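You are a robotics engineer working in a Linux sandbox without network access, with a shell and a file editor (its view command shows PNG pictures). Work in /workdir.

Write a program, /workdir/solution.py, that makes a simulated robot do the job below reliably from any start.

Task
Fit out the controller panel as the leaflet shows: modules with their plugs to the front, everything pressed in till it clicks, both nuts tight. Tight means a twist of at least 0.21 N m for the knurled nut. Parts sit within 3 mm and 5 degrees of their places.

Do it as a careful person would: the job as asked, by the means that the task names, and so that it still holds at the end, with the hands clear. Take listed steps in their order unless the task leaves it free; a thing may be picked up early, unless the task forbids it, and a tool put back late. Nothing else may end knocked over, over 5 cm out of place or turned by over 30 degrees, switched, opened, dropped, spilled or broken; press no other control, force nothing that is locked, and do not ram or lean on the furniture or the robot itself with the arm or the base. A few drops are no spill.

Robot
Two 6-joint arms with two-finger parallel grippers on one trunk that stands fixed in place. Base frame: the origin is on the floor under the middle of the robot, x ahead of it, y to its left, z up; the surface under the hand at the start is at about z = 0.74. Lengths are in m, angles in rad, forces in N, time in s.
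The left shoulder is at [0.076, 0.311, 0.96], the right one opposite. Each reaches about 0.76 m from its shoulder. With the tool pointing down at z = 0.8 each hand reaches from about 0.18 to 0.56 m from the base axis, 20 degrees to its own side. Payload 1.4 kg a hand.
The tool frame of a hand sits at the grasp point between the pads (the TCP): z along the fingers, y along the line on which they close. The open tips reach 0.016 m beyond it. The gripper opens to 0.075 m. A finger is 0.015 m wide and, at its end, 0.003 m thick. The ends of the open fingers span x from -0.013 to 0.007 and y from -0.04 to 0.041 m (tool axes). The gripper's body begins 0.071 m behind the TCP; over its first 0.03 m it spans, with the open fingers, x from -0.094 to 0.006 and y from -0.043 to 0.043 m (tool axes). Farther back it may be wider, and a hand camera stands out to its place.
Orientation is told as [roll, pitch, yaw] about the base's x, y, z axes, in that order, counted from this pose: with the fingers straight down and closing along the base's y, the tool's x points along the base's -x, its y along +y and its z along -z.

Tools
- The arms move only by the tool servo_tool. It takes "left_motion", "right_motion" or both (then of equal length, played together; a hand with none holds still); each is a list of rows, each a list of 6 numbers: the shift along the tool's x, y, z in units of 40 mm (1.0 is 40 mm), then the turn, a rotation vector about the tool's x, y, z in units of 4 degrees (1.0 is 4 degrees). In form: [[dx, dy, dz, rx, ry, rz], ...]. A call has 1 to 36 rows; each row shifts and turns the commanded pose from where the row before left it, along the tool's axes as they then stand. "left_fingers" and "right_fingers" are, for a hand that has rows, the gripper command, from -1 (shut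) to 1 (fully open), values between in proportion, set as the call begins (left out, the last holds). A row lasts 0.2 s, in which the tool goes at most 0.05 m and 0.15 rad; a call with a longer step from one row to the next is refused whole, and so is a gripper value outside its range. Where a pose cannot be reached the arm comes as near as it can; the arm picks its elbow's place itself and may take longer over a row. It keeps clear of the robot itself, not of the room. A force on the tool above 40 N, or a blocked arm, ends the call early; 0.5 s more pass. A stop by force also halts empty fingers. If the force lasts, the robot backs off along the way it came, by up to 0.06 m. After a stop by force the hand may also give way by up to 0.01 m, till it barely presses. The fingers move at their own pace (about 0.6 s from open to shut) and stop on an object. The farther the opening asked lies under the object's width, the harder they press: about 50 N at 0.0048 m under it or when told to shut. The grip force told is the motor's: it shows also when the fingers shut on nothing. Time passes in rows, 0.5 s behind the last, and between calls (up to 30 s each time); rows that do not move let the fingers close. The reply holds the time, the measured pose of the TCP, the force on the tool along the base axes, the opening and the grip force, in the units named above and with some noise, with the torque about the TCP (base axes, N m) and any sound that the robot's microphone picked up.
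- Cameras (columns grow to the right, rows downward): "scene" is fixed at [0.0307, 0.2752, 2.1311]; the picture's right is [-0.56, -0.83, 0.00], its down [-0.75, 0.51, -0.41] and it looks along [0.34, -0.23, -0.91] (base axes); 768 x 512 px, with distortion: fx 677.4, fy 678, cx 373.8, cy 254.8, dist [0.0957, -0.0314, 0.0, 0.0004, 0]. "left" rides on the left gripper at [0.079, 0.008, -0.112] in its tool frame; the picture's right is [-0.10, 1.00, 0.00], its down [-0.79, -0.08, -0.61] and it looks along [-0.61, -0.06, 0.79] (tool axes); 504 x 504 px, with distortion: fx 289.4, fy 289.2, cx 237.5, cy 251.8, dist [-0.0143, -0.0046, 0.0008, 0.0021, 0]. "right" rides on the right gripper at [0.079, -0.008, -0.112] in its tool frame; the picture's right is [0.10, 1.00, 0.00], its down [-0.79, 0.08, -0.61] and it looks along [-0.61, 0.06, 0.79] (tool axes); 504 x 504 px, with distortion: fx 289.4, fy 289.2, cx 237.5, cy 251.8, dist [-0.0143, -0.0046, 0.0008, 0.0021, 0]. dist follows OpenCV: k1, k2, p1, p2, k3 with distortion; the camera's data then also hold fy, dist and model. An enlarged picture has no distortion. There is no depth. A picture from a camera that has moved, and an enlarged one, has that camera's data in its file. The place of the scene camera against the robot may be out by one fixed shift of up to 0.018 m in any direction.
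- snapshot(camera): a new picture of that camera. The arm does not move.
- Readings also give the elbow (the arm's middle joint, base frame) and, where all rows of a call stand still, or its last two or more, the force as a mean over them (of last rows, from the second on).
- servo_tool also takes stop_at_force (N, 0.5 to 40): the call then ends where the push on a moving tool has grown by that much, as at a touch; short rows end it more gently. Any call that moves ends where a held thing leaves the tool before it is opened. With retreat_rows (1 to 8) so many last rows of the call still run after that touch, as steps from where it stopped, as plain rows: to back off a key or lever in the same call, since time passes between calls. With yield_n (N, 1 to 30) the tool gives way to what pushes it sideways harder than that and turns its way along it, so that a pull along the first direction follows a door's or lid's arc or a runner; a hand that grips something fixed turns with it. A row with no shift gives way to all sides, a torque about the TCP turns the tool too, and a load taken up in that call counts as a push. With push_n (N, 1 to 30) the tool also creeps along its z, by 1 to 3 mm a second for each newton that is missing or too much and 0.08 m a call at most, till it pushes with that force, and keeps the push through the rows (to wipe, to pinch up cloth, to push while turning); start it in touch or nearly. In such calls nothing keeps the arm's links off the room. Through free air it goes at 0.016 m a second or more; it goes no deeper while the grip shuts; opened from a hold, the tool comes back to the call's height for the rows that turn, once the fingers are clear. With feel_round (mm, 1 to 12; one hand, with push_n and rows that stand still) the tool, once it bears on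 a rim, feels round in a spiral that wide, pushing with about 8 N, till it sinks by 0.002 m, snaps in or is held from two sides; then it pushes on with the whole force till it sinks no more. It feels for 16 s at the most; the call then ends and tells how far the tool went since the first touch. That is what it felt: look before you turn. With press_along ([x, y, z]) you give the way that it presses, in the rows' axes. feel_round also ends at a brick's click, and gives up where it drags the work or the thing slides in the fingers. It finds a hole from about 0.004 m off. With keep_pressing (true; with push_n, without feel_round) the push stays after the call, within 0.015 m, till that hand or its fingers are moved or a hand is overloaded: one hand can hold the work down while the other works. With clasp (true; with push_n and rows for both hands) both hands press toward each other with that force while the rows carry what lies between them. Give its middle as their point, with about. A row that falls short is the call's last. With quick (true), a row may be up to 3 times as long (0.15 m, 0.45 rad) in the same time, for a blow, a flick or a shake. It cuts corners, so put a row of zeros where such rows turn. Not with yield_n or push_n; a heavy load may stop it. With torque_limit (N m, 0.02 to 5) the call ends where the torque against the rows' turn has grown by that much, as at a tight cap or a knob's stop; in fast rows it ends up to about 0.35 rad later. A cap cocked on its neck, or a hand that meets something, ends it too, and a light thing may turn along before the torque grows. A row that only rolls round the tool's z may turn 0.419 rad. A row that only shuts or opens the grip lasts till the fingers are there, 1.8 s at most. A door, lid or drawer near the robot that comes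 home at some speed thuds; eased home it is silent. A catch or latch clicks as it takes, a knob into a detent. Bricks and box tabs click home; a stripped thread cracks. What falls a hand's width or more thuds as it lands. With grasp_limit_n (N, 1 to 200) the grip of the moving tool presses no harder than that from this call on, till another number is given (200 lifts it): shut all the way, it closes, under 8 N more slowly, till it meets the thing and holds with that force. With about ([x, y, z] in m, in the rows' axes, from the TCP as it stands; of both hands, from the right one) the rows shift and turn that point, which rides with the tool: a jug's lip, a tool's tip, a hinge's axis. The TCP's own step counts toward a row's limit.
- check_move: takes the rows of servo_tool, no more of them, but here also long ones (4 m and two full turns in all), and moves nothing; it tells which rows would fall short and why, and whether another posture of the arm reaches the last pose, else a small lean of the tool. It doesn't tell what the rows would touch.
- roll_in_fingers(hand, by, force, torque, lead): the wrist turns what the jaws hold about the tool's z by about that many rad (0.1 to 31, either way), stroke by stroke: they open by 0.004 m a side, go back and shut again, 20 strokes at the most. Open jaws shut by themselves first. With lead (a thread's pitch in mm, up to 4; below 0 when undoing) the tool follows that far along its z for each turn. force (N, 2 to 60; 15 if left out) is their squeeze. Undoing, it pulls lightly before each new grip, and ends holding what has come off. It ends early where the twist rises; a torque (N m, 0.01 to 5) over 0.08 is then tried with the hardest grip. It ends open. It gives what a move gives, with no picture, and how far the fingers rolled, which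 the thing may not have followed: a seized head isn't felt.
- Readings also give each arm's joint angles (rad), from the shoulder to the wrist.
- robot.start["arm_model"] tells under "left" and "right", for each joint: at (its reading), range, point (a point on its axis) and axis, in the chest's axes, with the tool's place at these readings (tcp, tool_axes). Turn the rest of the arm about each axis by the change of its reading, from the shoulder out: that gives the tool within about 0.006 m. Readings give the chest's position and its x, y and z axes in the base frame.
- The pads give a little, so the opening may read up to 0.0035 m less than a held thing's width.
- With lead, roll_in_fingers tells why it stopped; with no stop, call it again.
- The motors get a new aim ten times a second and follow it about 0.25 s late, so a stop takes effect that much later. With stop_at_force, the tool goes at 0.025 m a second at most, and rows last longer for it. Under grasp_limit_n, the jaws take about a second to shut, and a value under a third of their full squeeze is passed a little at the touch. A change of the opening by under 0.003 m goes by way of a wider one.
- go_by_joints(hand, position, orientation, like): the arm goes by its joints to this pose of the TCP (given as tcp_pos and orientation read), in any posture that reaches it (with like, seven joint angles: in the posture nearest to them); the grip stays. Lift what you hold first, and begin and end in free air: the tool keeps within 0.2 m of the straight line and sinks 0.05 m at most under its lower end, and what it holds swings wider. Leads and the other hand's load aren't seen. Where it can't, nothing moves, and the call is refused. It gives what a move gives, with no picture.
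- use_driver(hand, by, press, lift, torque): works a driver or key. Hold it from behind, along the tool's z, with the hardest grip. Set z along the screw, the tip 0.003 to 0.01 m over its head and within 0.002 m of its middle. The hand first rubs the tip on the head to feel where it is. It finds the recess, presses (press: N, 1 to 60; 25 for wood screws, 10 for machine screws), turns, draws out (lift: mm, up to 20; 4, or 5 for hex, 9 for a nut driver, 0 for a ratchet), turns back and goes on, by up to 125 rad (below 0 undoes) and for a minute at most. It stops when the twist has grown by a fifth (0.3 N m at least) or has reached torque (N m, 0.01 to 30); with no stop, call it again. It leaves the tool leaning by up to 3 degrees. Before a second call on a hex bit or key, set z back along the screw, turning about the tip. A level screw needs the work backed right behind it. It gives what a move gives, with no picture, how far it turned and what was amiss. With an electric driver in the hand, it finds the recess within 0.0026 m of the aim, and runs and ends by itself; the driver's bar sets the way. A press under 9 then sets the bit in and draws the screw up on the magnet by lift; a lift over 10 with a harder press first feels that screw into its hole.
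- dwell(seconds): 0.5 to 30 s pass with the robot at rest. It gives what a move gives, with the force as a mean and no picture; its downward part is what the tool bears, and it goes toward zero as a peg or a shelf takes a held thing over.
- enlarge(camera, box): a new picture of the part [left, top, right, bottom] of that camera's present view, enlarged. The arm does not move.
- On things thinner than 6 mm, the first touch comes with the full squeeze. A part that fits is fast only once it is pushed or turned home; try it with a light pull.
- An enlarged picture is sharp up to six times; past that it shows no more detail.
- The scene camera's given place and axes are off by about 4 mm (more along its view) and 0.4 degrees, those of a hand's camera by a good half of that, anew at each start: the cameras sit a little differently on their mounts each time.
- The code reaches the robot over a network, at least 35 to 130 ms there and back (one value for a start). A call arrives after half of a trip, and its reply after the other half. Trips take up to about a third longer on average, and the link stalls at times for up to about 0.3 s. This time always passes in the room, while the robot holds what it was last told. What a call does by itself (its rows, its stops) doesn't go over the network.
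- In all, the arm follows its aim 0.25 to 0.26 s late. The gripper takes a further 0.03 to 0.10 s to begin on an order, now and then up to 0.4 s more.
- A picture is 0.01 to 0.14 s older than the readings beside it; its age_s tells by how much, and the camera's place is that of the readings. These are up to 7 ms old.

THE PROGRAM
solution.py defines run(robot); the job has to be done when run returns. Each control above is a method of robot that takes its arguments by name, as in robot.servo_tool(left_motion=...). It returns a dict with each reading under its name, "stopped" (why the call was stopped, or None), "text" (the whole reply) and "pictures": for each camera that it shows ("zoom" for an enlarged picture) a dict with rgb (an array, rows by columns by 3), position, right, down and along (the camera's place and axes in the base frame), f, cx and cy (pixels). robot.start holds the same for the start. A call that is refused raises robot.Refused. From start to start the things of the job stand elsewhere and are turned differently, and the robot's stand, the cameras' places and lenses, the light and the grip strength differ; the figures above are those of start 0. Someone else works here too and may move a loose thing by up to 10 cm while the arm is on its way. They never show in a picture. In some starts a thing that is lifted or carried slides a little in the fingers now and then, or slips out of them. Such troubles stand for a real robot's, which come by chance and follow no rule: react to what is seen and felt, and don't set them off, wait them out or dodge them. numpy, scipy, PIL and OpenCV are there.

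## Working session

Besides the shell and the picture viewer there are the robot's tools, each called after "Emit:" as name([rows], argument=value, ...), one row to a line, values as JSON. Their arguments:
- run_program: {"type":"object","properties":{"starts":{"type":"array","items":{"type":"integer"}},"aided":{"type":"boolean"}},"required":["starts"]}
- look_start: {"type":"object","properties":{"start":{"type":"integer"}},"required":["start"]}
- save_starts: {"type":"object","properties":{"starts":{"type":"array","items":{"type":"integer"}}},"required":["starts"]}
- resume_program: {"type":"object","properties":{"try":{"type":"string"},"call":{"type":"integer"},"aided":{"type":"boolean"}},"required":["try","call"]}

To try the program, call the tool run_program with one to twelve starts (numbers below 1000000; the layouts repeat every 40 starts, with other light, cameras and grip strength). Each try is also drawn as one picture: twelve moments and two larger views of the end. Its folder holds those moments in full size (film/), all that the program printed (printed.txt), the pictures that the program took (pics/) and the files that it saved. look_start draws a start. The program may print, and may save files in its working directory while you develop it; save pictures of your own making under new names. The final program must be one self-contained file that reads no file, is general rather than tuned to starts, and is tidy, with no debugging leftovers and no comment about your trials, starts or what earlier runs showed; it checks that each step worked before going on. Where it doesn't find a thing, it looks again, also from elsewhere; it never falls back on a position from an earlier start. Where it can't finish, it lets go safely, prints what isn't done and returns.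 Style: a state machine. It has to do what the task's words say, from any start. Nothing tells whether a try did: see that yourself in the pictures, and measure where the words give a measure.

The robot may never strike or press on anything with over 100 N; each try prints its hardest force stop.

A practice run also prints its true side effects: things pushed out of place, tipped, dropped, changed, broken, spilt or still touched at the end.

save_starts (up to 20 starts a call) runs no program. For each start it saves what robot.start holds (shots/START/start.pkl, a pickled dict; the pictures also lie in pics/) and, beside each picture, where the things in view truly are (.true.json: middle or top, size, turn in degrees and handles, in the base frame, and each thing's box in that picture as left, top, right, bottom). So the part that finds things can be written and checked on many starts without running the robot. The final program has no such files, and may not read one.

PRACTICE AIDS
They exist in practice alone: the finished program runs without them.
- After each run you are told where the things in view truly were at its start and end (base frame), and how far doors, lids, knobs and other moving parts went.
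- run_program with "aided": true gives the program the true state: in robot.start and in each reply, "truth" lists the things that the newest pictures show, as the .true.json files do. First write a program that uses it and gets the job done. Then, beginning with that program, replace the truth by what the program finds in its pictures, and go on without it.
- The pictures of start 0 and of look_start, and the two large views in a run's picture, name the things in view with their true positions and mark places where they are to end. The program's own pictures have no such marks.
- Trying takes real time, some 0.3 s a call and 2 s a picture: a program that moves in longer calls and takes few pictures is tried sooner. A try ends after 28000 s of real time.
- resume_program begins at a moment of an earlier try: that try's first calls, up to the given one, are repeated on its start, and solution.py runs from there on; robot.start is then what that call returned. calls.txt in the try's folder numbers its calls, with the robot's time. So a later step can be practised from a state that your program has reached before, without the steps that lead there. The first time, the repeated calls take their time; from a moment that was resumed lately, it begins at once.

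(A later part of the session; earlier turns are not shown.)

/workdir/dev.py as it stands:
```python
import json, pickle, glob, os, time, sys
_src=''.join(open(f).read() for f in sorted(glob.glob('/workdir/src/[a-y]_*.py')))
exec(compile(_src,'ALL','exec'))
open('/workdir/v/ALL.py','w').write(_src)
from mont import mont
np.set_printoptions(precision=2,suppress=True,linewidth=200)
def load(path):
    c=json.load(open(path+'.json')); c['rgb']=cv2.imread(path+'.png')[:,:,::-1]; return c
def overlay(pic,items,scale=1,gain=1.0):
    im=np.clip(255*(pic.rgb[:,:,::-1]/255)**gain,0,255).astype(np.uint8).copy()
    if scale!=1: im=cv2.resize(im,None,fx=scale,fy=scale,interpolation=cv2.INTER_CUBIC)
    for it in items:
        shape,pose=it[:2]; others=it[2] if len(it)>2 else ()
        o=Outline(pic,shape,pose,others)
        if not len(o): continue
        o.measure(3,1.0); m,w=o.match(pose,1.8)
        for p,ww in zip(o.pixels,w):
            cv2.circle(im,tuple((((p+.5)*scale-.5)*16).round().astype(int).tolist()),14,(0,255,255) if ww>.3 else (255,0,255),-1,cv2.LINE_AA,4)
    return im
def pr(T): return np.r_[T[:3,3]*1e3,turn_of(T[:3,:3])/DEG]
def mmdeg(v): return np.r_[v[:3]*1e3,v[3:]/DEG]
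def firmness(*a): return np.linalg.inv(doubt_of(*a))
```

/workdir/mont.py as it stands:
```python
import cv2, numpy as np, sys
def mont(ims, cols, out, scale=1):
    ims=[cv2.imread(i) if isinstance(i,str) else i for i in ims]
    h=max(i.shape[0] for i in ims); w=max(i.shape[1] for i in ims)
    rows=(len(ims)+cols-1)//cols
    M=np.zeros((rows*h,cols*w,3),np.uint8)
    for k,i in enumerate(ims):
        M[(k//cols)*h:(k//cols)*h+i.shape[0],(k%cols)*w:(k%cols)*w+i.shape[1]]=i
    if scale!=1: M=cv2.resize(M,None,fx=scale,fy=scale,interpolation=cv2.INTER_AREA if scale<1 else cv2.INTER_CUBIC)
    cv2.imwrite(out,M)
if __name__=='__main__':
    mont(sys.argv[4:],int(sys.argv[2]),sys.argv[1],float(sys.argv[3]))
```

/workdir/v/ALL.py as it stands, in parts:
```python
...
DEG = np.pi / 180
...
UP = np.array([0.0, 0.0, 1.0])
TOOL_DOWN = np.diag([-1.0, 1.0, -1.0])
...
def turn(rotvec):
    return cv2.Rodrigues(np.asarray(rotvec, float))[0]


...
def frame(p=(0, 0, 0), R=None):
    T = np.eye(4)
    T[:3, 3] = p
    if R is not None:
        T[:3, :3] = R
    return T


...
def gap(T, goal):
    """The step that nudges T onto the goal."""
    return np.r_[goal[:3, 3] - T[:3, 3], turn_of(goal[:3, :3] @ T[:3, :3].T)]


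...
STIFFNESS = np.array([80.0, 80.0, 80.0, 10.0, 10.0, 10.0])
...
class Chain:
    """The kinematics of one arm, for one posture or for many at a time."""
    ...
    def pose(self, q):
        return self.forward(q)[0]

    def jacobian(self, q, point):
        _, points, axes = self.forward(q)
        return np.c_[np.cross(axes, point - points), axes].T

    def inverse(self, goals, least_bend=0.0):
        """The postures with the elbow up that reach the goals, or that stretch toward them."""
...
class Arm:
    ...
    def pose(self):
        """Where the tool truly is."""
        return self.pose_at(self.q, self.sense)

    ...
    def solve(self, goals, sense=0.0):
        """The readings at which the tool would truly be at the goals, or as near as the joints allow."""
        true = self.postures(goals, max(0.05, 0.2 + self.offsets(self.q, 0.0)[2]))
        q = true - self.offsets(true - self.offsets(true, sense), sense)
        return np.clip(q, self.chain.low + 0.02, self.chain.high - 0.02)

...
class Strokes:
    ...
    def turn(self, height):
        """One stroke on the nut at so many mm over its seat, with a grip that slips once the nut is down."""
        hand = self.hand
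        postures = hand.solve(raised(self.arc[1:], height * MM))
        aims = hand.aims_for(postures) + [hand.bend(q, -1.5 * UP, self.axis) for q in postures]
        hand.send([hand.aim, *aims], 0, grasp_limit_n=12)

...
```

```bash
cd /workdir; cat > q5.py <<'EOF'
# net torque about the stud, from joint deflections, during tighten
import sys,re,pickle
from dev import *
np.set_printoptions(precision=2,suppress=True,linewidth=220)
for run,c0,c1 in [('018_start9',662,690),('018_start14',708,713),('018_start16',619,625),('018_start0',724,734),('018_start13',715,722)]:
    R=pickle.load(open(f'runs/{run}/rec.pkl','rb')); st=R['start']
    for i in range(c0,c1+1):
        n,k,r=R['rec'][i-1]
        if n!='servo_tool': continue
        s='left'
        if i>c0+7 and i<c1-3: continue
        print(run[4:],i,len(k.get(s+'_motion',[])),np.array(r[s+'_tcp_pos'])*1e3,np.degrees(r[s+'_orientation']).round(1),'op',round(r[s+'_opening']*1e3,1),r[s+'_finger_force'],'F',r[s+'_wrist_force'],'T',r[s+'_wrist_torque'])
EOF
python q5.py
```

```text
start9 662 25 [527.5 151.7 820.9] [ -2.4 -15.6  60.8] op 48.4 0.1 F [3.3, 0.2, 2.3] T [0.0, 0.08, -0.08]
start9 664 4 [528.  153.2 820.7] [ -2.4 -16.   61.5] op 25.1 55.1 F [-3.9, 2.1, 0.7] T [-0.19, -0.24, 0.05]
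start9 665 2 [528.3 153.  821.2] [ -2.3 -16.   60.1] op 25.1 55.0 F [2.3, -0.2, 2.0] T [-0.18, -0.35, 0.29]
start9 666 2 [528.1 153.  821.1] [ -2.2 -15.9  59.2] op 25.1 55.3 F [-3.2, 1.1, 0.4] T [-0.07, -0.24, 0.31]
start9 667 2 [528.2 153.  821.2] [ -2.1 -15.9  57.9] op 25.1 54.9 F [-1.9, -0.2, 0.2] T [-0.06, -0.27, 0.31]
start9 668 2 [528.2 153.  821.2] [ -2.  -15.9  57. ] op 25.1 55.4 F [-2.2, 1.2, -0.2] T [-0.13, -0.31, 0.32]
start9 669 2 [528.2 153.  821.2] [ -1.9 -16.   55.9] op 25.1 55.1 F [-1.8, 0.3, 0.5] T [-0.07, -0.33, 0.32]
start9 687 2 [528.5 152.6 821.8] [ -0.5 -15.4  34.1] op 25.1 55.3 F [-1.6, 1.4, 0.8] T [-0.23, -0.34, 0.3]
start9 688 2 [528.5 152.6 821.8] [ -0.5 -15.4  33.1] op 25.1 54.8 F [-2.2, 0.8, -1.1] T [-0.22, -0.34, 0.37]
start9 689 2 [528.6 152.6 821.8] [ -0.5 -15.3  32.3] op 25.1 55.2 F [-2.5, 1.7, 0.0] T [-0.21, -0.32, 0.41]
start9 690 2 [529.  153.7 821.7] [ -0.4 -15.5  32.5] op 25.1 54.4 F [1.0, -0.3, 2.9] T [-0.25, -0.1, 0.03]
start14 708 24 [529.  157.7 821. ] [ -1.9 -13.7  64.7] op 48.2 0.1 F [0.2, 0.1, 0.7] T [0.0, 0.05, -0.03]
start14 710 4 [528.9 158.  820.2] [ -1.8 -13.7  64.6] op 25.0 53.8 F [2.5, -0.9, 2.8] T [0.05, 0.14, 0.01]
start14 711 2 [528.7 157.6 820.7] [ -1.8 -13.6  64.2] op 25.0 54.1 F [1.3, -0.7, 1.4] T [0.1, 0.36, 0.59]
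start14 712 2 [528.7 157.5 820.7] [ -1.8 -13.6  64. ] op 25.0 53.8 F [0.1, -1.6, 0.4] T [0.06, 0.27, 0.62]
start14 713 2 [528.9 158.8 820.7] [ -2.  -13.7  64.4] op 25.0 53.5 F [5.0, -2.9, 0.6] T [0.18, 0.31, 0.21]
start16 619 25 [528.7 153.3 824.8] [ -3.3 -15.8  63. ] op 48.2 0.0 F [-1.8, 0.3, 2.0] T [-0.01, 0.1, -0.05]
start16 621 4 [528.9 153.8 824.6] [ -3.3 -15.8  63.4] op 25.6 57.8 F [-0.9, 0.2, 0.9] T [0.09, 0.1, 0.04]
start16 622 2 [527.9 151.4 825.5] [ -3.2 -15.8  61.4] op 25.6 58.5 F [0.5, 0.3, -0.8] T [-0.23, -0.17, 0.25]
start16 623 2 [527.8 150.9 825.7] [ -3.1 -15.9  60.5] op 25.7 57.8 F [1.9, 1.6, -0.8] T [-0.23, -0.12, 0.22]
start16 624 2 [527.9 150.6 825.7] [ -3.1 -15.9  59.7] op 25.6 58.1 F [1.6, 1.8, -2.0] T [-0.27, -0.16, 0.25]
start16 625 2 [527.8 151.2 824.9] [ -3.1 -15.9  60.5] op 25.6 58.3 F [-2.9, 1.8, 0.6] T [-0.08, -0.17, 0.13]
start0 724 24 [520.1 159.  817.4] [  7.4 -16.2  53.2] op 47.9 0.1 F [-2.2, 1.2, 1.4] T [0.01, 0.04, -0.05]
start0 726 4 [520.6 158.7 817.3] [  7.2 -16.2  53.2] op 25.6 50.1 F [0.0, 0.2, 2.5] T [-0.16, -0.27, -0.08]
start0 727 2 [520.5 158.7 817.4] [  7.2 -16.3  51.6] op 25.2 50.1 F [2.2, -1.3, -0.9] T [-0.08, -0.18, 0.14]
start0 728 2 [520.5 158.8 817.4] [  7.4 -16.2  50.2] op 25.2 50.0 F [2.0, -1.1, -0.5] T [-0.08, -0.43, 0.16]
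start0 729 2 [520.5 158.9 817.4] [  7.4 -16.2  49. ] op 25.2 49.8 F [3.7, -1.5, -0.6] T [-0.24, -0.54, 0.18]
start0 730 2 [520.5 159.1 817.5] [  7.6 -16.1  47.9] op 25.2 49.7 F [3.0, -1.5, 0.2] T [-0.24, -0.47, 0.19]
start0 731 2 [520.5 159.2 817.4] [  7.6 -16.1  46.8] op 25.2 50.2 F [3.5, -1.0, -1.0] T [-0.25, -0.55, 0.19]
start0 732 2 [520.5 159.2 817.4] [  7.6 -16.   45.9] op 25.2 49.9 F [4.4, -1.1, -0.6] T [-0.35, -0.55, 0.16]
start0 733 2 [520.7 159.2 817.2] [  7.7 -15.9  45. ] op 25.2 49.4 F [3.5, -0.9, 0.3] T [-0.26, -0.62, 0.19]
start0 734 2 [521.2 160.1 816.9] [  7.7 -15.9  45.3] op 25.2 50.0 F [-8.0, 2.5, -1.6] T [-0.16, -0.32, -0.06]
start13 715 22 [519.2  -7.1 829. ] [ -3.9 -29.6  33. ] op 48.1 0.1 F [-0.6, 1.9, 0.8] T [-0.03, 0.02, -0.08]
start13 717 4 [520.5  -9.1 828.4] [ -4.7 -29.5  33.8] op 26.2 60.0 F [-0.2, 0.8, 1.2] T [-0.28, -0.06, -0.05]
start13 718 2 [520.2  -9.4 829.8] [ -4.5 -29.3  32.1] op 26.2 60.4 F [-2.7, 4.3, -3.0] T [-0.3, -0.28, 0.1]
start13 719 2 [520.5  -9.4 830.1] [ -4.2 -28.9  30.2] op 26.2 59.5 F [2.3, -0.7, -1.1] T [-0.36, -0.28, 0.13]
start13 720 2 [520.4  -9.3 830.2] [ -3.8 -28.6  28.4] op 26.2 59.8 F [1.7, 1.5, -2.1] T [-0.44, -0.25, 0.13]
start13 721 2 [520.3  -9.1 830.2] [ -3.6 -28.3  26.6] op 26.2 59.3 F [-0.7, 1.6, -2.9] T [-0.23, -0.18, 0.12]
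start13 722 2 [520.6  -9.2 830.9] [ -3.4 -28.2  24.6] op 26.2 59.6 F [8.6, -5.0, -1.5] T [-0.25, 0.14, 0.09]
```

```bash
cd /workdir; cat an17.py; cat > q6.py <<'EOF'
import sys,re,pickle
from dev import *
from scipy.spatial.transform import Rotation as Rot
np.set_printoptions(precision=2,suppress=True,linewidth=220)
def track(run,s):
    R=pickle.load(open(f'runs/{run}/rec.pkl','rb')); st=R['start']
    ch=Chain(st['arm_model'][s],frame(st['chest position']))
    P=lambda r: frame(r[s+'_tcp_pos'],Rot.from_euler('xyz',r[s+'_orientation']).as_matrix()@TOOL_DOWN)
    T=P(st);out={}
    for i,(n,k,r) in enumerate(R['rec']):
        if n=='servo_tool' and s+'_motion' in k:
            for row in np.array(k[s+'_motion']): T=T@frame(row[:3]*.04,turn(row[3:]*4*DEG))
            if r['stopped']: T=P(r)
            out[i+1]=(ch.inverse(T),ch.inverse(P(r)),r,k)
        if n=='go_by_joints' and k['hand']==s: T=frame(k['position'],Rot.from_euler('xyz',k['orientation']).as_matrix()@TOOL_DOWN)
    return ch,out
if __name__=='__main__':
  for run,c0,c1 in [('018_start9',662,690),('018_start14',708,713),('018_start16',619,625),('018_start0',724,734),('018_start13',715,722)]:
    s='left';ch,out=track(run,s)
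    for i in range(c0,c1+1):
        if i not in out or (i>c0+6 and i<c1-2): continue
        aim,q,r,k=out[i];p=ch.pose(q)[:3,3]
        W=np.linalg.solve(ch.jacobian(q,p).T,(aim-q)*STIFFNESS)
        rates=np.linalg.solve(ch.jacobian(q,p),np.r_[0,0,0,-UP])
        print(run[4:],i,'defl',((aim-q)*1e3).round().astype(int),'mine F',(-W[:3]).round(0),'T',-W[3:],'read F',np.array(r[s+'_wrist_force']).round(0),'T',r[s+'_wrist_torque'],rates if i==c0 else '')
EOF
python q6.py
```

```text
from an12 import *
np.set_printoptions(precision=0,suppress=True,linewidth=220)
run=sys.argv[1];a,b=map(int,sys.argv[2:4])
for c in calls(run):
    if a<=c['i']<=b:
        ch=c['ch']; print(c['i'],c['s'][0],len(c['seq'])-1,'cmd',c['seq'][-1][:3,3]*1e3,'act',c['after'][:3,3]*1e3,'aim',ch.inverse(c['seq'][-1])*1e3,'aim-q',(ch.inverse(c['seq'][-1])-ch.inverse(c['after']))*1e3,[l[:150] for l in c['r']['text'].split('\n') if not l.startswith(('t:','left_','right_','chest','left j','right j','stops so'))])
print(ch.low,ch.high,round(ch.straight,3))
start9 662 defl [  8 -13  42 -13   7  10] mine F [ 34. -11.   6.] T [2.62 8.62 0.65] read F [3. 0. 2.] T [0.0, 0.08, -0.08] [-0.02 -0.1   0.19 -0.36 -0.1  -1.04]
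start9 664 defl [  8 -13  41 -13  -1  -1] mine F [ 33. -11.   6.] T [2.62 8.37 0.82] read F [-4.  2.  1.] T [-0.19, -0.24, 0.05] 
start9 665 defl [ 10 -22  44 -23  -7 -38] mine F [ 39. -13.   6.] T [3.24 9.89 1.37] read F [ 2. -0.  2.] T [-0.18, -0.35, 0.29] 
start9 666 defl [ 11 -21  41 -22  -6 -46] mine F [ 36. -12.   6.] T [3.   9.24 1.37] read F [-3.  1.  0.] T [-0.07, -0.24, 0.31] 
start9 667 defl [ 11 -21  41 -21  -7 -40] mine F [ 37. -13.   6.] T [3.05 9.36 1.31] read F [-2. -0.  0.] T [-0.06, -0.27, 0.31] 
start9 668 defl [ 10 -20  39 -20  -9 -46] mine F [ 34. -12.   5.] T [2.89 8.77 1.32] read F [-2.  1. -0.] T [-0.13, -0.31, 0.32] 
start9 688 defl [ 11 -16  36 -20 -13 -45] mine F [ 31. -10.   5.] T [2.49 7.91 1.03] read F [-2.  1. -1.] T [-0.22, -0.34, 0.37] 
start9 689 defl [ 12 -18  40 -23 -12 -48] mine F [ 35. -11.   6.] T [2.77 8.85 1.09] read F [-2.  2.  0.] T [-0.21, -0.32, 0.41] 
start9 690 defl [  5 -11  29 -13  -2   1] mine F [24. -8.  4.] T [1.87 6.15 0.43] read F [ 1. -0.  3.] T [-0.25, -0.1, 0.03] 
start14 708 defl [ 7 15  0  3  7 10] mine F [-5.  3.  1.] T [-0.74 -1.36 -0.2 ] read F [0. 0. 1.] T [0.0, 0.05, -0.03] [-0.01 -0.06  0.13 -0.3  -0.07 -1.03]
start14 710 defl [ 8 13  1  3  6 12] mine F [-4.  3.  1.] T [-0.65 -1.02 -0.21] read F [ 2. -1.  3.] T [0.05, 0.14, 0.01] 
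start14 711 defl [  6  -5   1 -11  -5 -58] mine F [ 3. -1.  0.] T [0.29 0.79 0.66] read F [ 1. -1.  1.] T [0.1, 0.36, 0.59] 
start14 712 defl [  6  -5   1 -10  -7 -62] mine F [ 3. -1. -0.] T [0.33 0.77 0.71] read F [ 0. -2.  0.] T [0.06, 0.27, 0.62] 
start14 713 defl [  2   0 -10   7  -1  -4] mine F [-7.  3. -2.] T [-0.65 -1.94 -0.09] read F [ 5. -3.  1.] T [0.18, 0.31, 0.21] 
start16 619 defl [ -3  -3  30 -12   5   5] mine F [21. -8.  5.] T [1.84 5.41 0.47] read F [-2.  0.  2.] T [-0.01, 0.1, -0.05] [-0.02 -0.1   0.19 -0.36 -0.11 -1.05]
start16 621 defl [ -2  -5  33 -16   5  -1] mine F [24. -9.  6.] T [2.09 6.17 0.61] read F [-1.  0.  1.] T [0.09, 0.1, 0.04] 
start16 622 defl [  8 -22  24  -7  -8 -33] mine F [24. -8.  3.] T [2.02 6.14 0.91] read F [ 0.  0. -1.] T [-0.23, -0.17, 0.25] 
start16 623 defl [ 12 -28  30 -13 -12 -48] mine F [ 30. -10.   3.] T [2.52 7.65 1.21] read F [ 2.  2. -1.] T [-0.23, -0.12, 0.22] 
start16 624 defl [ 13 -27  26  -9 -12 -49] mine F [28. -9.  3.] T [2.26 6.94 1.15] read F [ 2.  2. -2.] T [-0.27, -0.16, 0.25] 
start16 625 defl [  8 -12  19  -6   1 -11] mine F [17. -5.  2.] T [1.27 4.33 0.51] read F [-3.  2.  1.] T [-0.08, -0.17, 0.13] 
start0 724 defl [  5  11  10 -11   6   6] mine F [ 5. -1.  3.] T [0.19 1.17 0.14] read F [-2.  1.  1.] T [0.01, 0.04, -0.05] [ 0.04 -0.22  0.43 -0.51  0.03 -1.01]
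start0 726 defl [ 5 13  5 -5  7  6] mine F [-1.  1.  2.] T [-0.34 -0.23 -0.08] read F [0. 0. 2.] T [-0.16, -0.27, -0.08] 
start0 727 defl [  6 -12   0   1   4 -31] mine F [ 6. -2. -1.] T [0.5  1.54 0.55] read F [ 2. -1. -1.] T [-0.08, -0.18, 0.14] 
start0 728 defl [  6 -18  10  -8   5 -36] mine F [19. -7.  1.] T [1.64 4.7  1.1 ] read F [ 2. -1. -0.] T [-0.08, -0.43, 0.16] 
start0 729 defl [  7 -13   2  -2   5 -38] mine F [ 8. -3. -0.] T [0.69 2.07 0.72] read F [ 4. -2. -1.] T [-0.24, -0.54, 0.18] 
start0 730 defl [  7 -21  16 -13   4 -41] mine F [ 26. -10.   3.] T [2.27 6.4  1.43] read F [ 3. -2.  0.] T [-0.24, -0.47, 0.19] 
start0 732 defl [  7 -16   7  -6   5 -43] mine F [14. -5.  1.] T [1.22 3.56 1.01] read F [ 4. -1. -1.] T [-0.35, -0.55, 0.16] 
start0 733 defl [  7 -19  11  -9   4 -43] mine F [20. -8.  2.] T [1.74 4.97 1.23] read F [ 4. -1.  0.] T [-0.26, -0.62, 0.19] 
start0 734 defl [ 0 -3  5 -5  2  0] mine F [ 7. -3.  1.] T [0.58 1.66 0.27] read F [-8.  2. -2.] T [-0.16, -0.32, -0.06] 
start13 715 defl [ 16  45 -76  53  22  22] mine F [-88.  83. -20.] T [-18.41 -23.65  -9.64] read F [-1.  2.  1.] T [-0.03, 0.02, -0.08] [-0.05 -0.55  1.11 -1.05 -0.27 -1.13]
start13 717 defl [ 16  43 -75  61  26  13] mine F [-87.  82. -20.] T [-18.27 -23.46  -9.35] read F [-0.  1.  1.] T [-0.28, -0.06, -0.05] 
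start13 718 defl [ 18  12 -74  55  -2 -18] mine F [-71.  66. -20.] T [-14.78 -19.49  -7.08] read F [-3.  4. -3.] T [-0.3, -0.28, 0.1] 
start13 719 defl [ 20   7 -68  53   1 -14] mine F [-63.  59. -19.] T [-13.22 -17.38  -6.09] read F [ 2. -1. -1.] T [-0.36, -0.28, 0.13] 
start13 720 defl [ 19   7 -70  53  -3 -18] mine F [-65.  60. -19.] T [-13.37 -17.78  -5.93] read F [ 2.  2. -2.] T [-0.44, -0.25, 0.13] 
start13 721 defl [ 19  11 -77  58  -2 -16] mine F [-71.  65. -21.] T [-14.62 -19.56  -6.29] read F [-1.  2. -3.] T [-0.23, -0.18, 0.12] 
start13 722 defl [ 18  11 -76  59  -5 -13] mine F [-69.  63. -20.] T [-14.11 -19.05  -5.95] read F [ 9. -5. -2.] T [-0.25, 0.14, 0.09] 
```

```bash
cd /workdir; cat > q7.py <<'EOF'
from q6 import *
np.set_printoptions(precision=1,suppress=True,linewidth=220)
for run in sys.argv[1:]:
  for s in ('left','right'):
    ch,out=track(run,s)
    R=pickle.load(open(f'runs/{run}/rec.pkl','rb'))['rec']
    print(run,s,'anchors',[i+1 for i,(n,k,r) in enumerate(R) if n=='go_by_joints' and k['hand']==s])
    idx=[i for i,(a,q,r,k) in out.items() if len(k[s+'_motion'])>5 and ch.pose(q)[2,3]>.86 and not r['stopped']]
    for grp in np.array_split(idx,8):
        g=np.array([gap(ch.pose(out[i][1]),ch.pose(out[i][0])) for i in grp])
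        print('  ',grp[0],grp[-1],np.median(g[:,:3],0)*1e3,np.median(g[:,3:],0)/DEG)
EOF
python q7.py 018_start13 018_start16 018_start4
```

```text
018_start13 left anchors [752, 756]
   1 40 [ 1.8 -1.7 -0.3] [ 0.1 -0.2  0.4]
   53 127 [ 1.6 -1.1  3.9] [ 0.2 -0.9 -0.5]
   136 208 [ 0.6 -1.1  1.2] [-0.1 -0.5  0.4]
   209 262 [-1.  -1.1  1.9] [ 0.2 -0.7 -0.3]
   263 308 [-0.4 -1.4 -4.8] [ 0.6 -0.  -0.2]
   309 553 [-1.2 -1.8 -1.7] [ 0.3 -0.1  0.1]
   562 661 [-0.5 -2.9 -1.9] [ 0.6 -0.3  0.5]
   751 782 [-0.6  0.6 -4. ] [ 0.2  0.  -0. ]
018_start13 right anchors []
   2 30 [-1.6  0.3 -2. ] [-0.4  0.  -0.2]
   322 353 [-1.3  0.9 -4.1] [-0.1 -0.  -0.2]
   366 398 [-0.9 -0.2  0.5] [ 0.1 -0.  -0.1]
   411 443 [ 1.4 -0.3  1.2] [-0.1 -0.4 -0.4]
   456 495 [ 0.1 -0.3  3.5] [ 0.3 -0.4 -0.3]
   500 521 [-0.6 -0.1 -5.3] [0.5 0.1 0.1]
   535 552 [1.5 1.6 5. ] [ 0.5 -0.6 -0. ]
   638 660 [ 0.2  2.2 -4.3] [ 0.3 -0.  -0.1]
018_start16 left anchors []
   1 40 [ 0.6 -2.1  0.3] [ 0.1 -0.6  0.3]
   53 131 [ 0.7  1.1 -0.4] [ 0.  -0.8  0.2]
   162 212 [-0.9  0.1  1. ] [ 0.1 -0.3  0.2]
   213 260 [-2.9 -0.9 -6.5] [0.3 0.1 0.3]
   261 306 [-2.9 -0.7 -4.1] [ 0.2 -0.   0.5]
   307 485 [-1.8  1.1 -3.7] [ 0.5 -0.1  0.2]
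   492 569 [-2.4  1.4 -4.3] [-0.1  0.2  0.2]
   627 726 [-2.9  3.2  1.9] [ 0.  -0.2 -0.2]
018_start16 right anchors []
   2 30 [-0.1  0.6  0.7] [ 0.1 -0.4 -0.3]
   345 380 [-1.5  1.2 -1.2] [-0.1 -0.1  0.3]
   393 417 [ 1.  -1.6  2.7] [ 0.1 -0.3 -0.3]
   426 449 [-1.  -1.  -4.7] [-0.4  0.1 -0.5]
   462 484 [0.5 0.4 8.4] [ 0.4 -1.  -0. ]
   499 513 [-1.6 -0.9 -4.9] [ 0.3 -0.1  0.5]
   528 545 [-2.9 -0.5  2.2] [-0.1 -0.4 -0.2]
   629 653 [ 0.5  1.9 -3.6] [-0.1 -0.1 -0.2]
018_start4 left anchors []
   1 37 [ 0.7 -2.4 -1.6] [ 0.2 -0.2  0.2]
   50 123 [ 0.6 -0.7  3.4] [ 0.  -1.1 -0.1]
   132 199 [-1.4 -1.3  2. ] [ 0.1 -0.9  0.2]
   208 235 [-1.1 -1.6 -5.2] [ 0.4  0.3 -0.2]
   247 278 [-0.8 -1.1 -5.4] [ 0.3 -0.1 -0.1]
   279 314 [-2.  -1.9 -7.1] [ 0.4  0.1 -0.3]
   323 483 [-1.2 -1.8  0.2] [ 0.1 -0.1  0.1]
   559 642 [ 1.7 -1.1 -3.6] [ 0.1 -0.1 -0. ]
018_start4 right anchors []
   2 337 [-0.7  0.3 -3.6] [-0.3  0.2 -0.1]
   346 390 [-0.   1.5 -3.5] [-0.3  0.1 -0.1]
   403 434 [1.6 0.5 2.7] [-0.2 -0.4 -0.2]
   447 484 [0.4 0.7 3.5] [ 0.2 -0.5 -0.1]
   489 509 [ 2.5 -0.1 -3.8] [-0.1 -0.2 -0.3]
   511 526 [ 1.3  0.2 -4.3] [-0.  -0.  -0.2]
   534 643 [ 3.5  2.1 -2.2] [ 0.3 -0.3  0.5]
   652 734 [ 0.8 -1.6 -4. ] [-0.2  0.5 -0.3]
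```

```bash
cd /workdir; for a in "12 841 944" "0 568 602" "5 549 605" "7 604 633"; do set -- $a; echo start $1; awk -v a=$2 -v b=$3 '{n=substr($1,2)+0} n>=a && n<=b' runs/018_start$1/log.txt | grep "miss\|hold vs\|lean.*to\|pressed" | sed 's/  */ /g; s/ F .*//; s/\[ /[/; s/^\[\([0-9]*\) [0-9]*s\]/\1/; s/miss//' | cut -c1-110 | paste - - | cut -c1-200; done
```

```text
start 12
847 opening 26.5 hold vs plan [-0.2 0.1 1.3 0.2 -0.1 3.1]	847 brass nut left lean 20 to -3 tip [-4. 0. 1.] skew 0 seat dz 7 cost 0.2
853  [1.6 -1.9 -0.9 -0. -0.5 -1.2]	855  [0.9 -1.3 -0.9 -0.1 -0. -0.5]
857  [-0.5 -0.4 -0.9 0. 0.2 -0.2]	859  [0.3 -0.1 -1. -0.1 -0.1 0.2]
861  [-1.8 0.5 -0.9 -0.3 0.4 0.3]	863  [0.8 0.2 -0.9 0. -0.2 -0.3]
865  [1. 1.3 -0.9 0.2 -0.1 -0.1]	867  [-1.7 1.8 -1. -0.1 0. 0.1]
869  [-0.1 1.2 -0.9 0.1 0.3 -0.1]	871  [0.7 -0.2 -1. 0.1 -0.1 0.2]
873  [0.8 0.1 -0.9 0. -0.1 0.2]	875  [-1.9 0.2 -1. -0.2 0. 0.2]
883  [0.5 -2. -0.9 -0. -0.3 -0.3]	885  [-0.3 -0.2 -0.9 0. 0.1 0.2]
887  [0.6 0. -0.9 -0.1 -0.1 0. ]	889  [-1.4 -0.1 -0.9 -0. 0.2 -0.1]
891  [1.3 -0.9 -1. -0. -0.3 -0.1]	893  [-0.1 0.4 -0.9 0. 0.1 -0. ]
895  [2. 1.2 -0.9 0.2 0.2 0.1]	897  [-1.2 1.5 -0.9 0. -0.1 0. ]
899  [-1.8 -1. -0.9 -0.3 -0. 0.1]	901  [0.8 -0.1 -0.9 -0. -0.1 0.1]
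903  [1.2 0.6 -1. -0. -0.2 -0. ]	905  [-0.3 -0.4 -0.9 -0.1 0.2 -0.2]
915 brass nut left lean 20 from 30 to 30 tip [-4. -2. 2.] skew 0 seat dz 7 cost 0.3	924 opening 25.2 hold vs plan [0.7 0.4 -0. -0.4 0.1 30.3]
924 brass nut left lean 20 to -1 tip [-5. 0. 2.] skew 0 seat dz 7 cost 0.2	930  [0.4 -2.4 -0.7 -0.1 -0.5 -0.5]
932  [0.4 0.2 -0.8 -0.1 -0.2 0.1]	934  [-0.8 -0.6 -0.7 0.1 0.4 -0. ]
936  [-0.6 1.1 -0.7 0. -0.1 -0. ]	938  [0.3 0.4 -0.7 0.1 0.1 0. ]
940  [1.7 0.5 -6.7 -0.3 0.2 0.3]	941 pressed l lean 20 asked 5.0 step [-0. -0. -6.9] got [-11.5 3.6 -3.9] moved [1.1 -0.5 -3.9 -0.1 -0.1 0.1]
start 0
574 opening 25.2 hold vs plan [-0.4 0.1 -0.9 0. 0. -0.2]	574 brass nut left lean 20 to 0 tip [-4. -0. 3.] skew 0 seat dz 7 cost 0.2
580  [-2.3 -1.4 -0.6 0.5 0.2 -0.3]	582  [-0.3 0.3 -0.5 -0.1 -0.2 -0. ]
584  [0.8 -0.9 -0.6 -0.2 -0. -0.2]	586  [-0.3 1.7 -0.4 -0.5 -0.1 0.4]
588  [1. 0.1 -0.6 0.3 -0.2 -0.3]	590  [0.4 0.4 -0.6 0.4 0. -0.2]
592  [-0.4 -1.1 -0.6 -0. 0.1 0.2]	594  [-1.7 0.2 -0.6 -0.7 -0.1 0.2]
596  [1.1 -0.4 -0.7 0.4 0.1 -0.1]	598  [2.8 0.1 -10.2 -0.1 0.3 0. ]
599 pressed l lean 20 asked 5.0 step [-0. -0. -6.9] got [-22.5 5.7 -5.9] moved [-0.3 0.4 -0.9 0.1 -0.2 -0.1]	
start 5
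555 opening 26.4 hold vs plan [3.2 -0.2 -0.9 -0.5 -5.5 -3.8]	555 brass nut left lean 15 to 4 tip [-7. -0. 4.] skew 0 seat dz 7 cost 0.2
561  [-2.7 -1.8 -2.8 0.6 0.3 -0.3]	562 pressed l lean 14 asked 5.0 step [-0. -0. -6.9] got [-4. 1.8 -5.6] moved [-0.1 0. -1.5 0. -0.1 -0. ]
564 pressed l lean 14 asked 5.0 step [-0. -0. -6.9] got [-8.6 3.2 -6.4] moved [1.2 -0.3 0.4 -0. -0.1 -0.1]	567  [0.2 0.8 -2.9 0.3 -0. -0.2]
568 pressed l lean 14 asked 5.0 step [-0. -0. -6.9] got [-5.4 0.4 -5.6] moved [-0.2 0.1 -1.2 -0.1 -0.2 -0. ]	570 pressed l lean 14 asked 5.0 step [-0. -0. -6.9] got [-1.6 -0.7 -4.6] moved [0.6 0.1 -0.
573  [-0.5 -0.8 -2.8 0.4 -0.1 0.1]	574 pressed l lean 14 asked 5.0 step [-0. -0. -6.9] got [-3.9 0.2 -5.3] moved [-0.2 -0. -1.2 -0.1 -0.1 -0. ]
576 pressed l lean 14 asked 5.0 step [-0. -0. -6.9] got [-0.7 -0.6 -4.6] moved [0.8 -0.1 -0.2 0. -0.3 -0.2]	579  [-1.4 0.9 -2.7 0.2 0.3 -0.1]
580 pressed l lean 14 asked 5.0 step [-0. -0. -6.9] got [-5.4 -0.5 -5.8] moved [-0.2 0.2 -1.1 -0.2 -0.1 0. ]	582 pressed l lean 14 asked 5.0 step [-0. -0. -6.9] got [-9.1 0.6 -6.4] moved [0.7 0.1 0.2 
585  [1.7 0.2 -2.8 -0.1 -0.4 -0.2]	586 pressed l lean 14 asked 5.0 step [-0. -0. -6.9] got [-11.7 1.7 -6.4] moved [0.3 0.1 -0.8 0. -0.2 0.1]
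588 pressed l lean 14 asked 5.0 step [-0. -0. -6.9] got [-13.1 2.2 -6.8] moved [0.2 -0.2 0.3 -0. -0. -0.1]	591  [0.8 -1.5 -2. -0.5 0.5 -0.5]
593  [1.1 -0.8 -1.9 -0.8 -0.3 -0.3]	595  [-1.6 -0.1 -1.5 1.3 0.2 0.2]
597  [-0.7 -1.1 -1.4 -0.5 -0.1 0.1]	599  [-1.7 1. -0.8 -0.2 1. -0.6]
601  [1.8 0.2 -10.3 0. -0.1 4.5]	602 pressed l lean 15 asked 5.0 step [-0. -0. -6.9] got [0.4 -1.3 -0.5] moved [-0.5 0.1 -1.2 -0. -0.1 -0. ]
start 7
611 opening 26.3 hold vs plan [-0.7 0.1 1.5 0.2 -0.2 -6.2]	611 brass nut left lean 20 to 6 tip [-3. -0. 1.] skew 0 seat dz 7 cost 0.2
617  [-0.5 -2. 0.1 -0.9 -0.5 0.6]	619  [0.3 -0.6 -0.2 0.5 0.1 -0.1]
621  [-1.8 1.7 -0.2 -0.3 0. 0.6]	623  [-1.1 -0.4 -0.1 -0.4 -0. 0.2]
625  [-0.4 0.6 -0.2 0.1 0.1 0.1]	627  [-0.1 0.1 -0.2 -0.1 -0.2 -0.1]
629  [1.8 0.3 -9.8 -0.2 0.2 -0.6]	630 pressed l lean 19 asked 5.0 step [-0. -0. -6.9] got [-26.6 8.5 -7. ] moved [-0.4 0.2 -1.3 -0. -0.1 -0. ]
```

```bash
cd /workdir; . ./show.sh; show 018_start12 937 950 150 | head -24; show 018_start12 1003 1005 150; show 018_start12 1026 1030 150; sed -n 1,24p src/c_parts.py
```

```text
[938 1829s] fit#433 panel 0.87/395 d [-1. 1.1 -0.2 0.1 0.4 0. ]
[938 1829s] fit#434 brass nut 0.98/94 d [ 0.1 0.1 -0.1 -0.1 -0. 0.2]
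[938 1829s] in place [ 0.3 0.4 15.2 0.1 0.1 0. ]
[938 1829s] miss [ 0.3 0.4 -0.7 0.1 0.1 0. ] F [ 3.8 -3.3 6.7]
[940 1832s] fit#435 panel 0.92/378 d [-1.2 0.3 0.1 0.4 0.5 -0.3]
[940 1832s] fit#436 brass nut 0.98/100 d [-0. 0.1 0. -0.2 0.2 0.2]
[940 1832s] in place [ 1.7 0.5 9.2 -0.3 0.2 -0. ]
[940 1832s] miss [ 1.7 0.5 -6.7 -0.3 0.2 0.3] F [-2.1 0.2 0.9]
[941 1835s] pressed l lean 20 asked 5.0 step [-0. -0. -6.9] got [-11.5 3.6 -3.9] moved [ 1.1 -0.5 -3.9 -0.1 -0.1 0.1]
[942 1835s] fit#437 panel 0.92/375 d [-0.7 0.2 -0.2 0.5 0.5 -0.2]
[942 1835s] fit#438 brass nut 0.99/102 d [ 0. 0.1 0. -0.1 0.1 0.2]
[942 1835s] in place [ 2.3 0.1 5.6 -0.4 0.2 -0. ]
[942 1835s] read [ 1.6 0.2 5.4 0.1 0.6 -0. ]
[942 1835s] == let_go brass nut
[945 1839s] == reach_nut brass nut
[948 1844s] fit#439 panel 0.96/242 d [ 0.8 0.5 -2.6 0.3 -0.2 -0.4]
[948 1844s] fit#440 brass nut 0.97/159 d [ 0.4 0.2 1.6 -0.5 0.5 0.7]
[950 1846s] fit#441 panel 0.98/189 d [-0. -1. -0.1 -0.1 0. -0.1]
[1003 2059s] fit#474 panel 0.96/193 d [ 0.1 0.1 0.4 -0. 0. -0. ]
[1003 2059s] fit#475 brass nut 0.91/174 d [-0.7 -1.1 -0.1 0.7 -0. -0.1]
[1003 2059s] height 0.91 start err [ 0.3 1.7 -0.3 0.1 0.2 -0.2]
[1003 2059s] == tighten brass nut
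[1027 2096s] fit#483 panel 0.90/431 d [-1.2 1. -0.4 -0.1 0.3 0.2]
[1027 2096s] fit#484 brass nut 0.99/115 d [-0. -0. 0.1 -0.4 0.4 -0.5]
[1027 2096s] in place [-0.2 -0.1 7.5 -0.1 0.3 0. ]
[1027 2096s] miss [-0.2 -0.1 -8.4 -0.1 0.3 -0.6] F [0.9 0.8 2.8]
[1028 2100s] pressed r lean 30 asked 5.0 step [-0. -0. -6.9] got [ 1.8 1. -2.6] moved [ 0.1 -0. -0.4 -0. -0. 0. ]
[1029 2100s] fit#485 panel 0.90/428 d [-1.2 0.9 -0.8 -0.1 0.4 0.2]
[1029 2100s] fit#486 brass nut 0.98/115 d [-0. 0. 0. 0. 0.2 -0.3]
[1029 2100s] in place [-0.2 -0.1 7.5 -0.1 0.4 -0. ]
[1029 2100s] read [-1.3 0.8 6.8 -0.2 0.8 -0. ]
[1029 2100s] == let_go brass nut


# ---------------------------------------------------------------- the things of the job (mm)

PAINT = {
    "grey": (115, 122, 128), "white": (215, 218, 218), "yellow": (200, 175, 40), "blue": (45, 90, 185),
    "red": (175, 50, 48), "orange": (220, 125, 45), "teal": (40, 150, 158), "green": (60, 155, 72),
    "black": (46, 47, 50), "socket": (75, 72, 72), "plate": (185, 180, 165), "steel": (155, 158, 155),
    "tin": (156, 158, 155), "brass": (182, 143, 47), "mirror": (0, 0, 0),
}

# The panel's frame lies in the middle of its plate, on the table, with x pointing away from the robot.
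BAYS = [(43.5, 62.0 - 31.0 * i, 16.0) for i in range(5)]
RELAY_SOCKETS = [(-46.6, 96.0 - 30.0 * i, 19.4) for i in range(4)]
FUSE_HOLDERS = [(-46.6, -72.0 - 26.0 * i, 21.4) for i in range(3)]
STUDS = [(-46.6, 128.0), (-46.6, -26.0)]
STUD_SHOULDER = 54.1
STUD_TOP = 78.0
BAR_HOLE = 77.0
MODULE_SOCKET = -12.6


def panel_shape():
    shape = Shape().box((7.4, 79.2), around(0, 83.8), (3, BAYS[0][2]), PAINT["black"])
```

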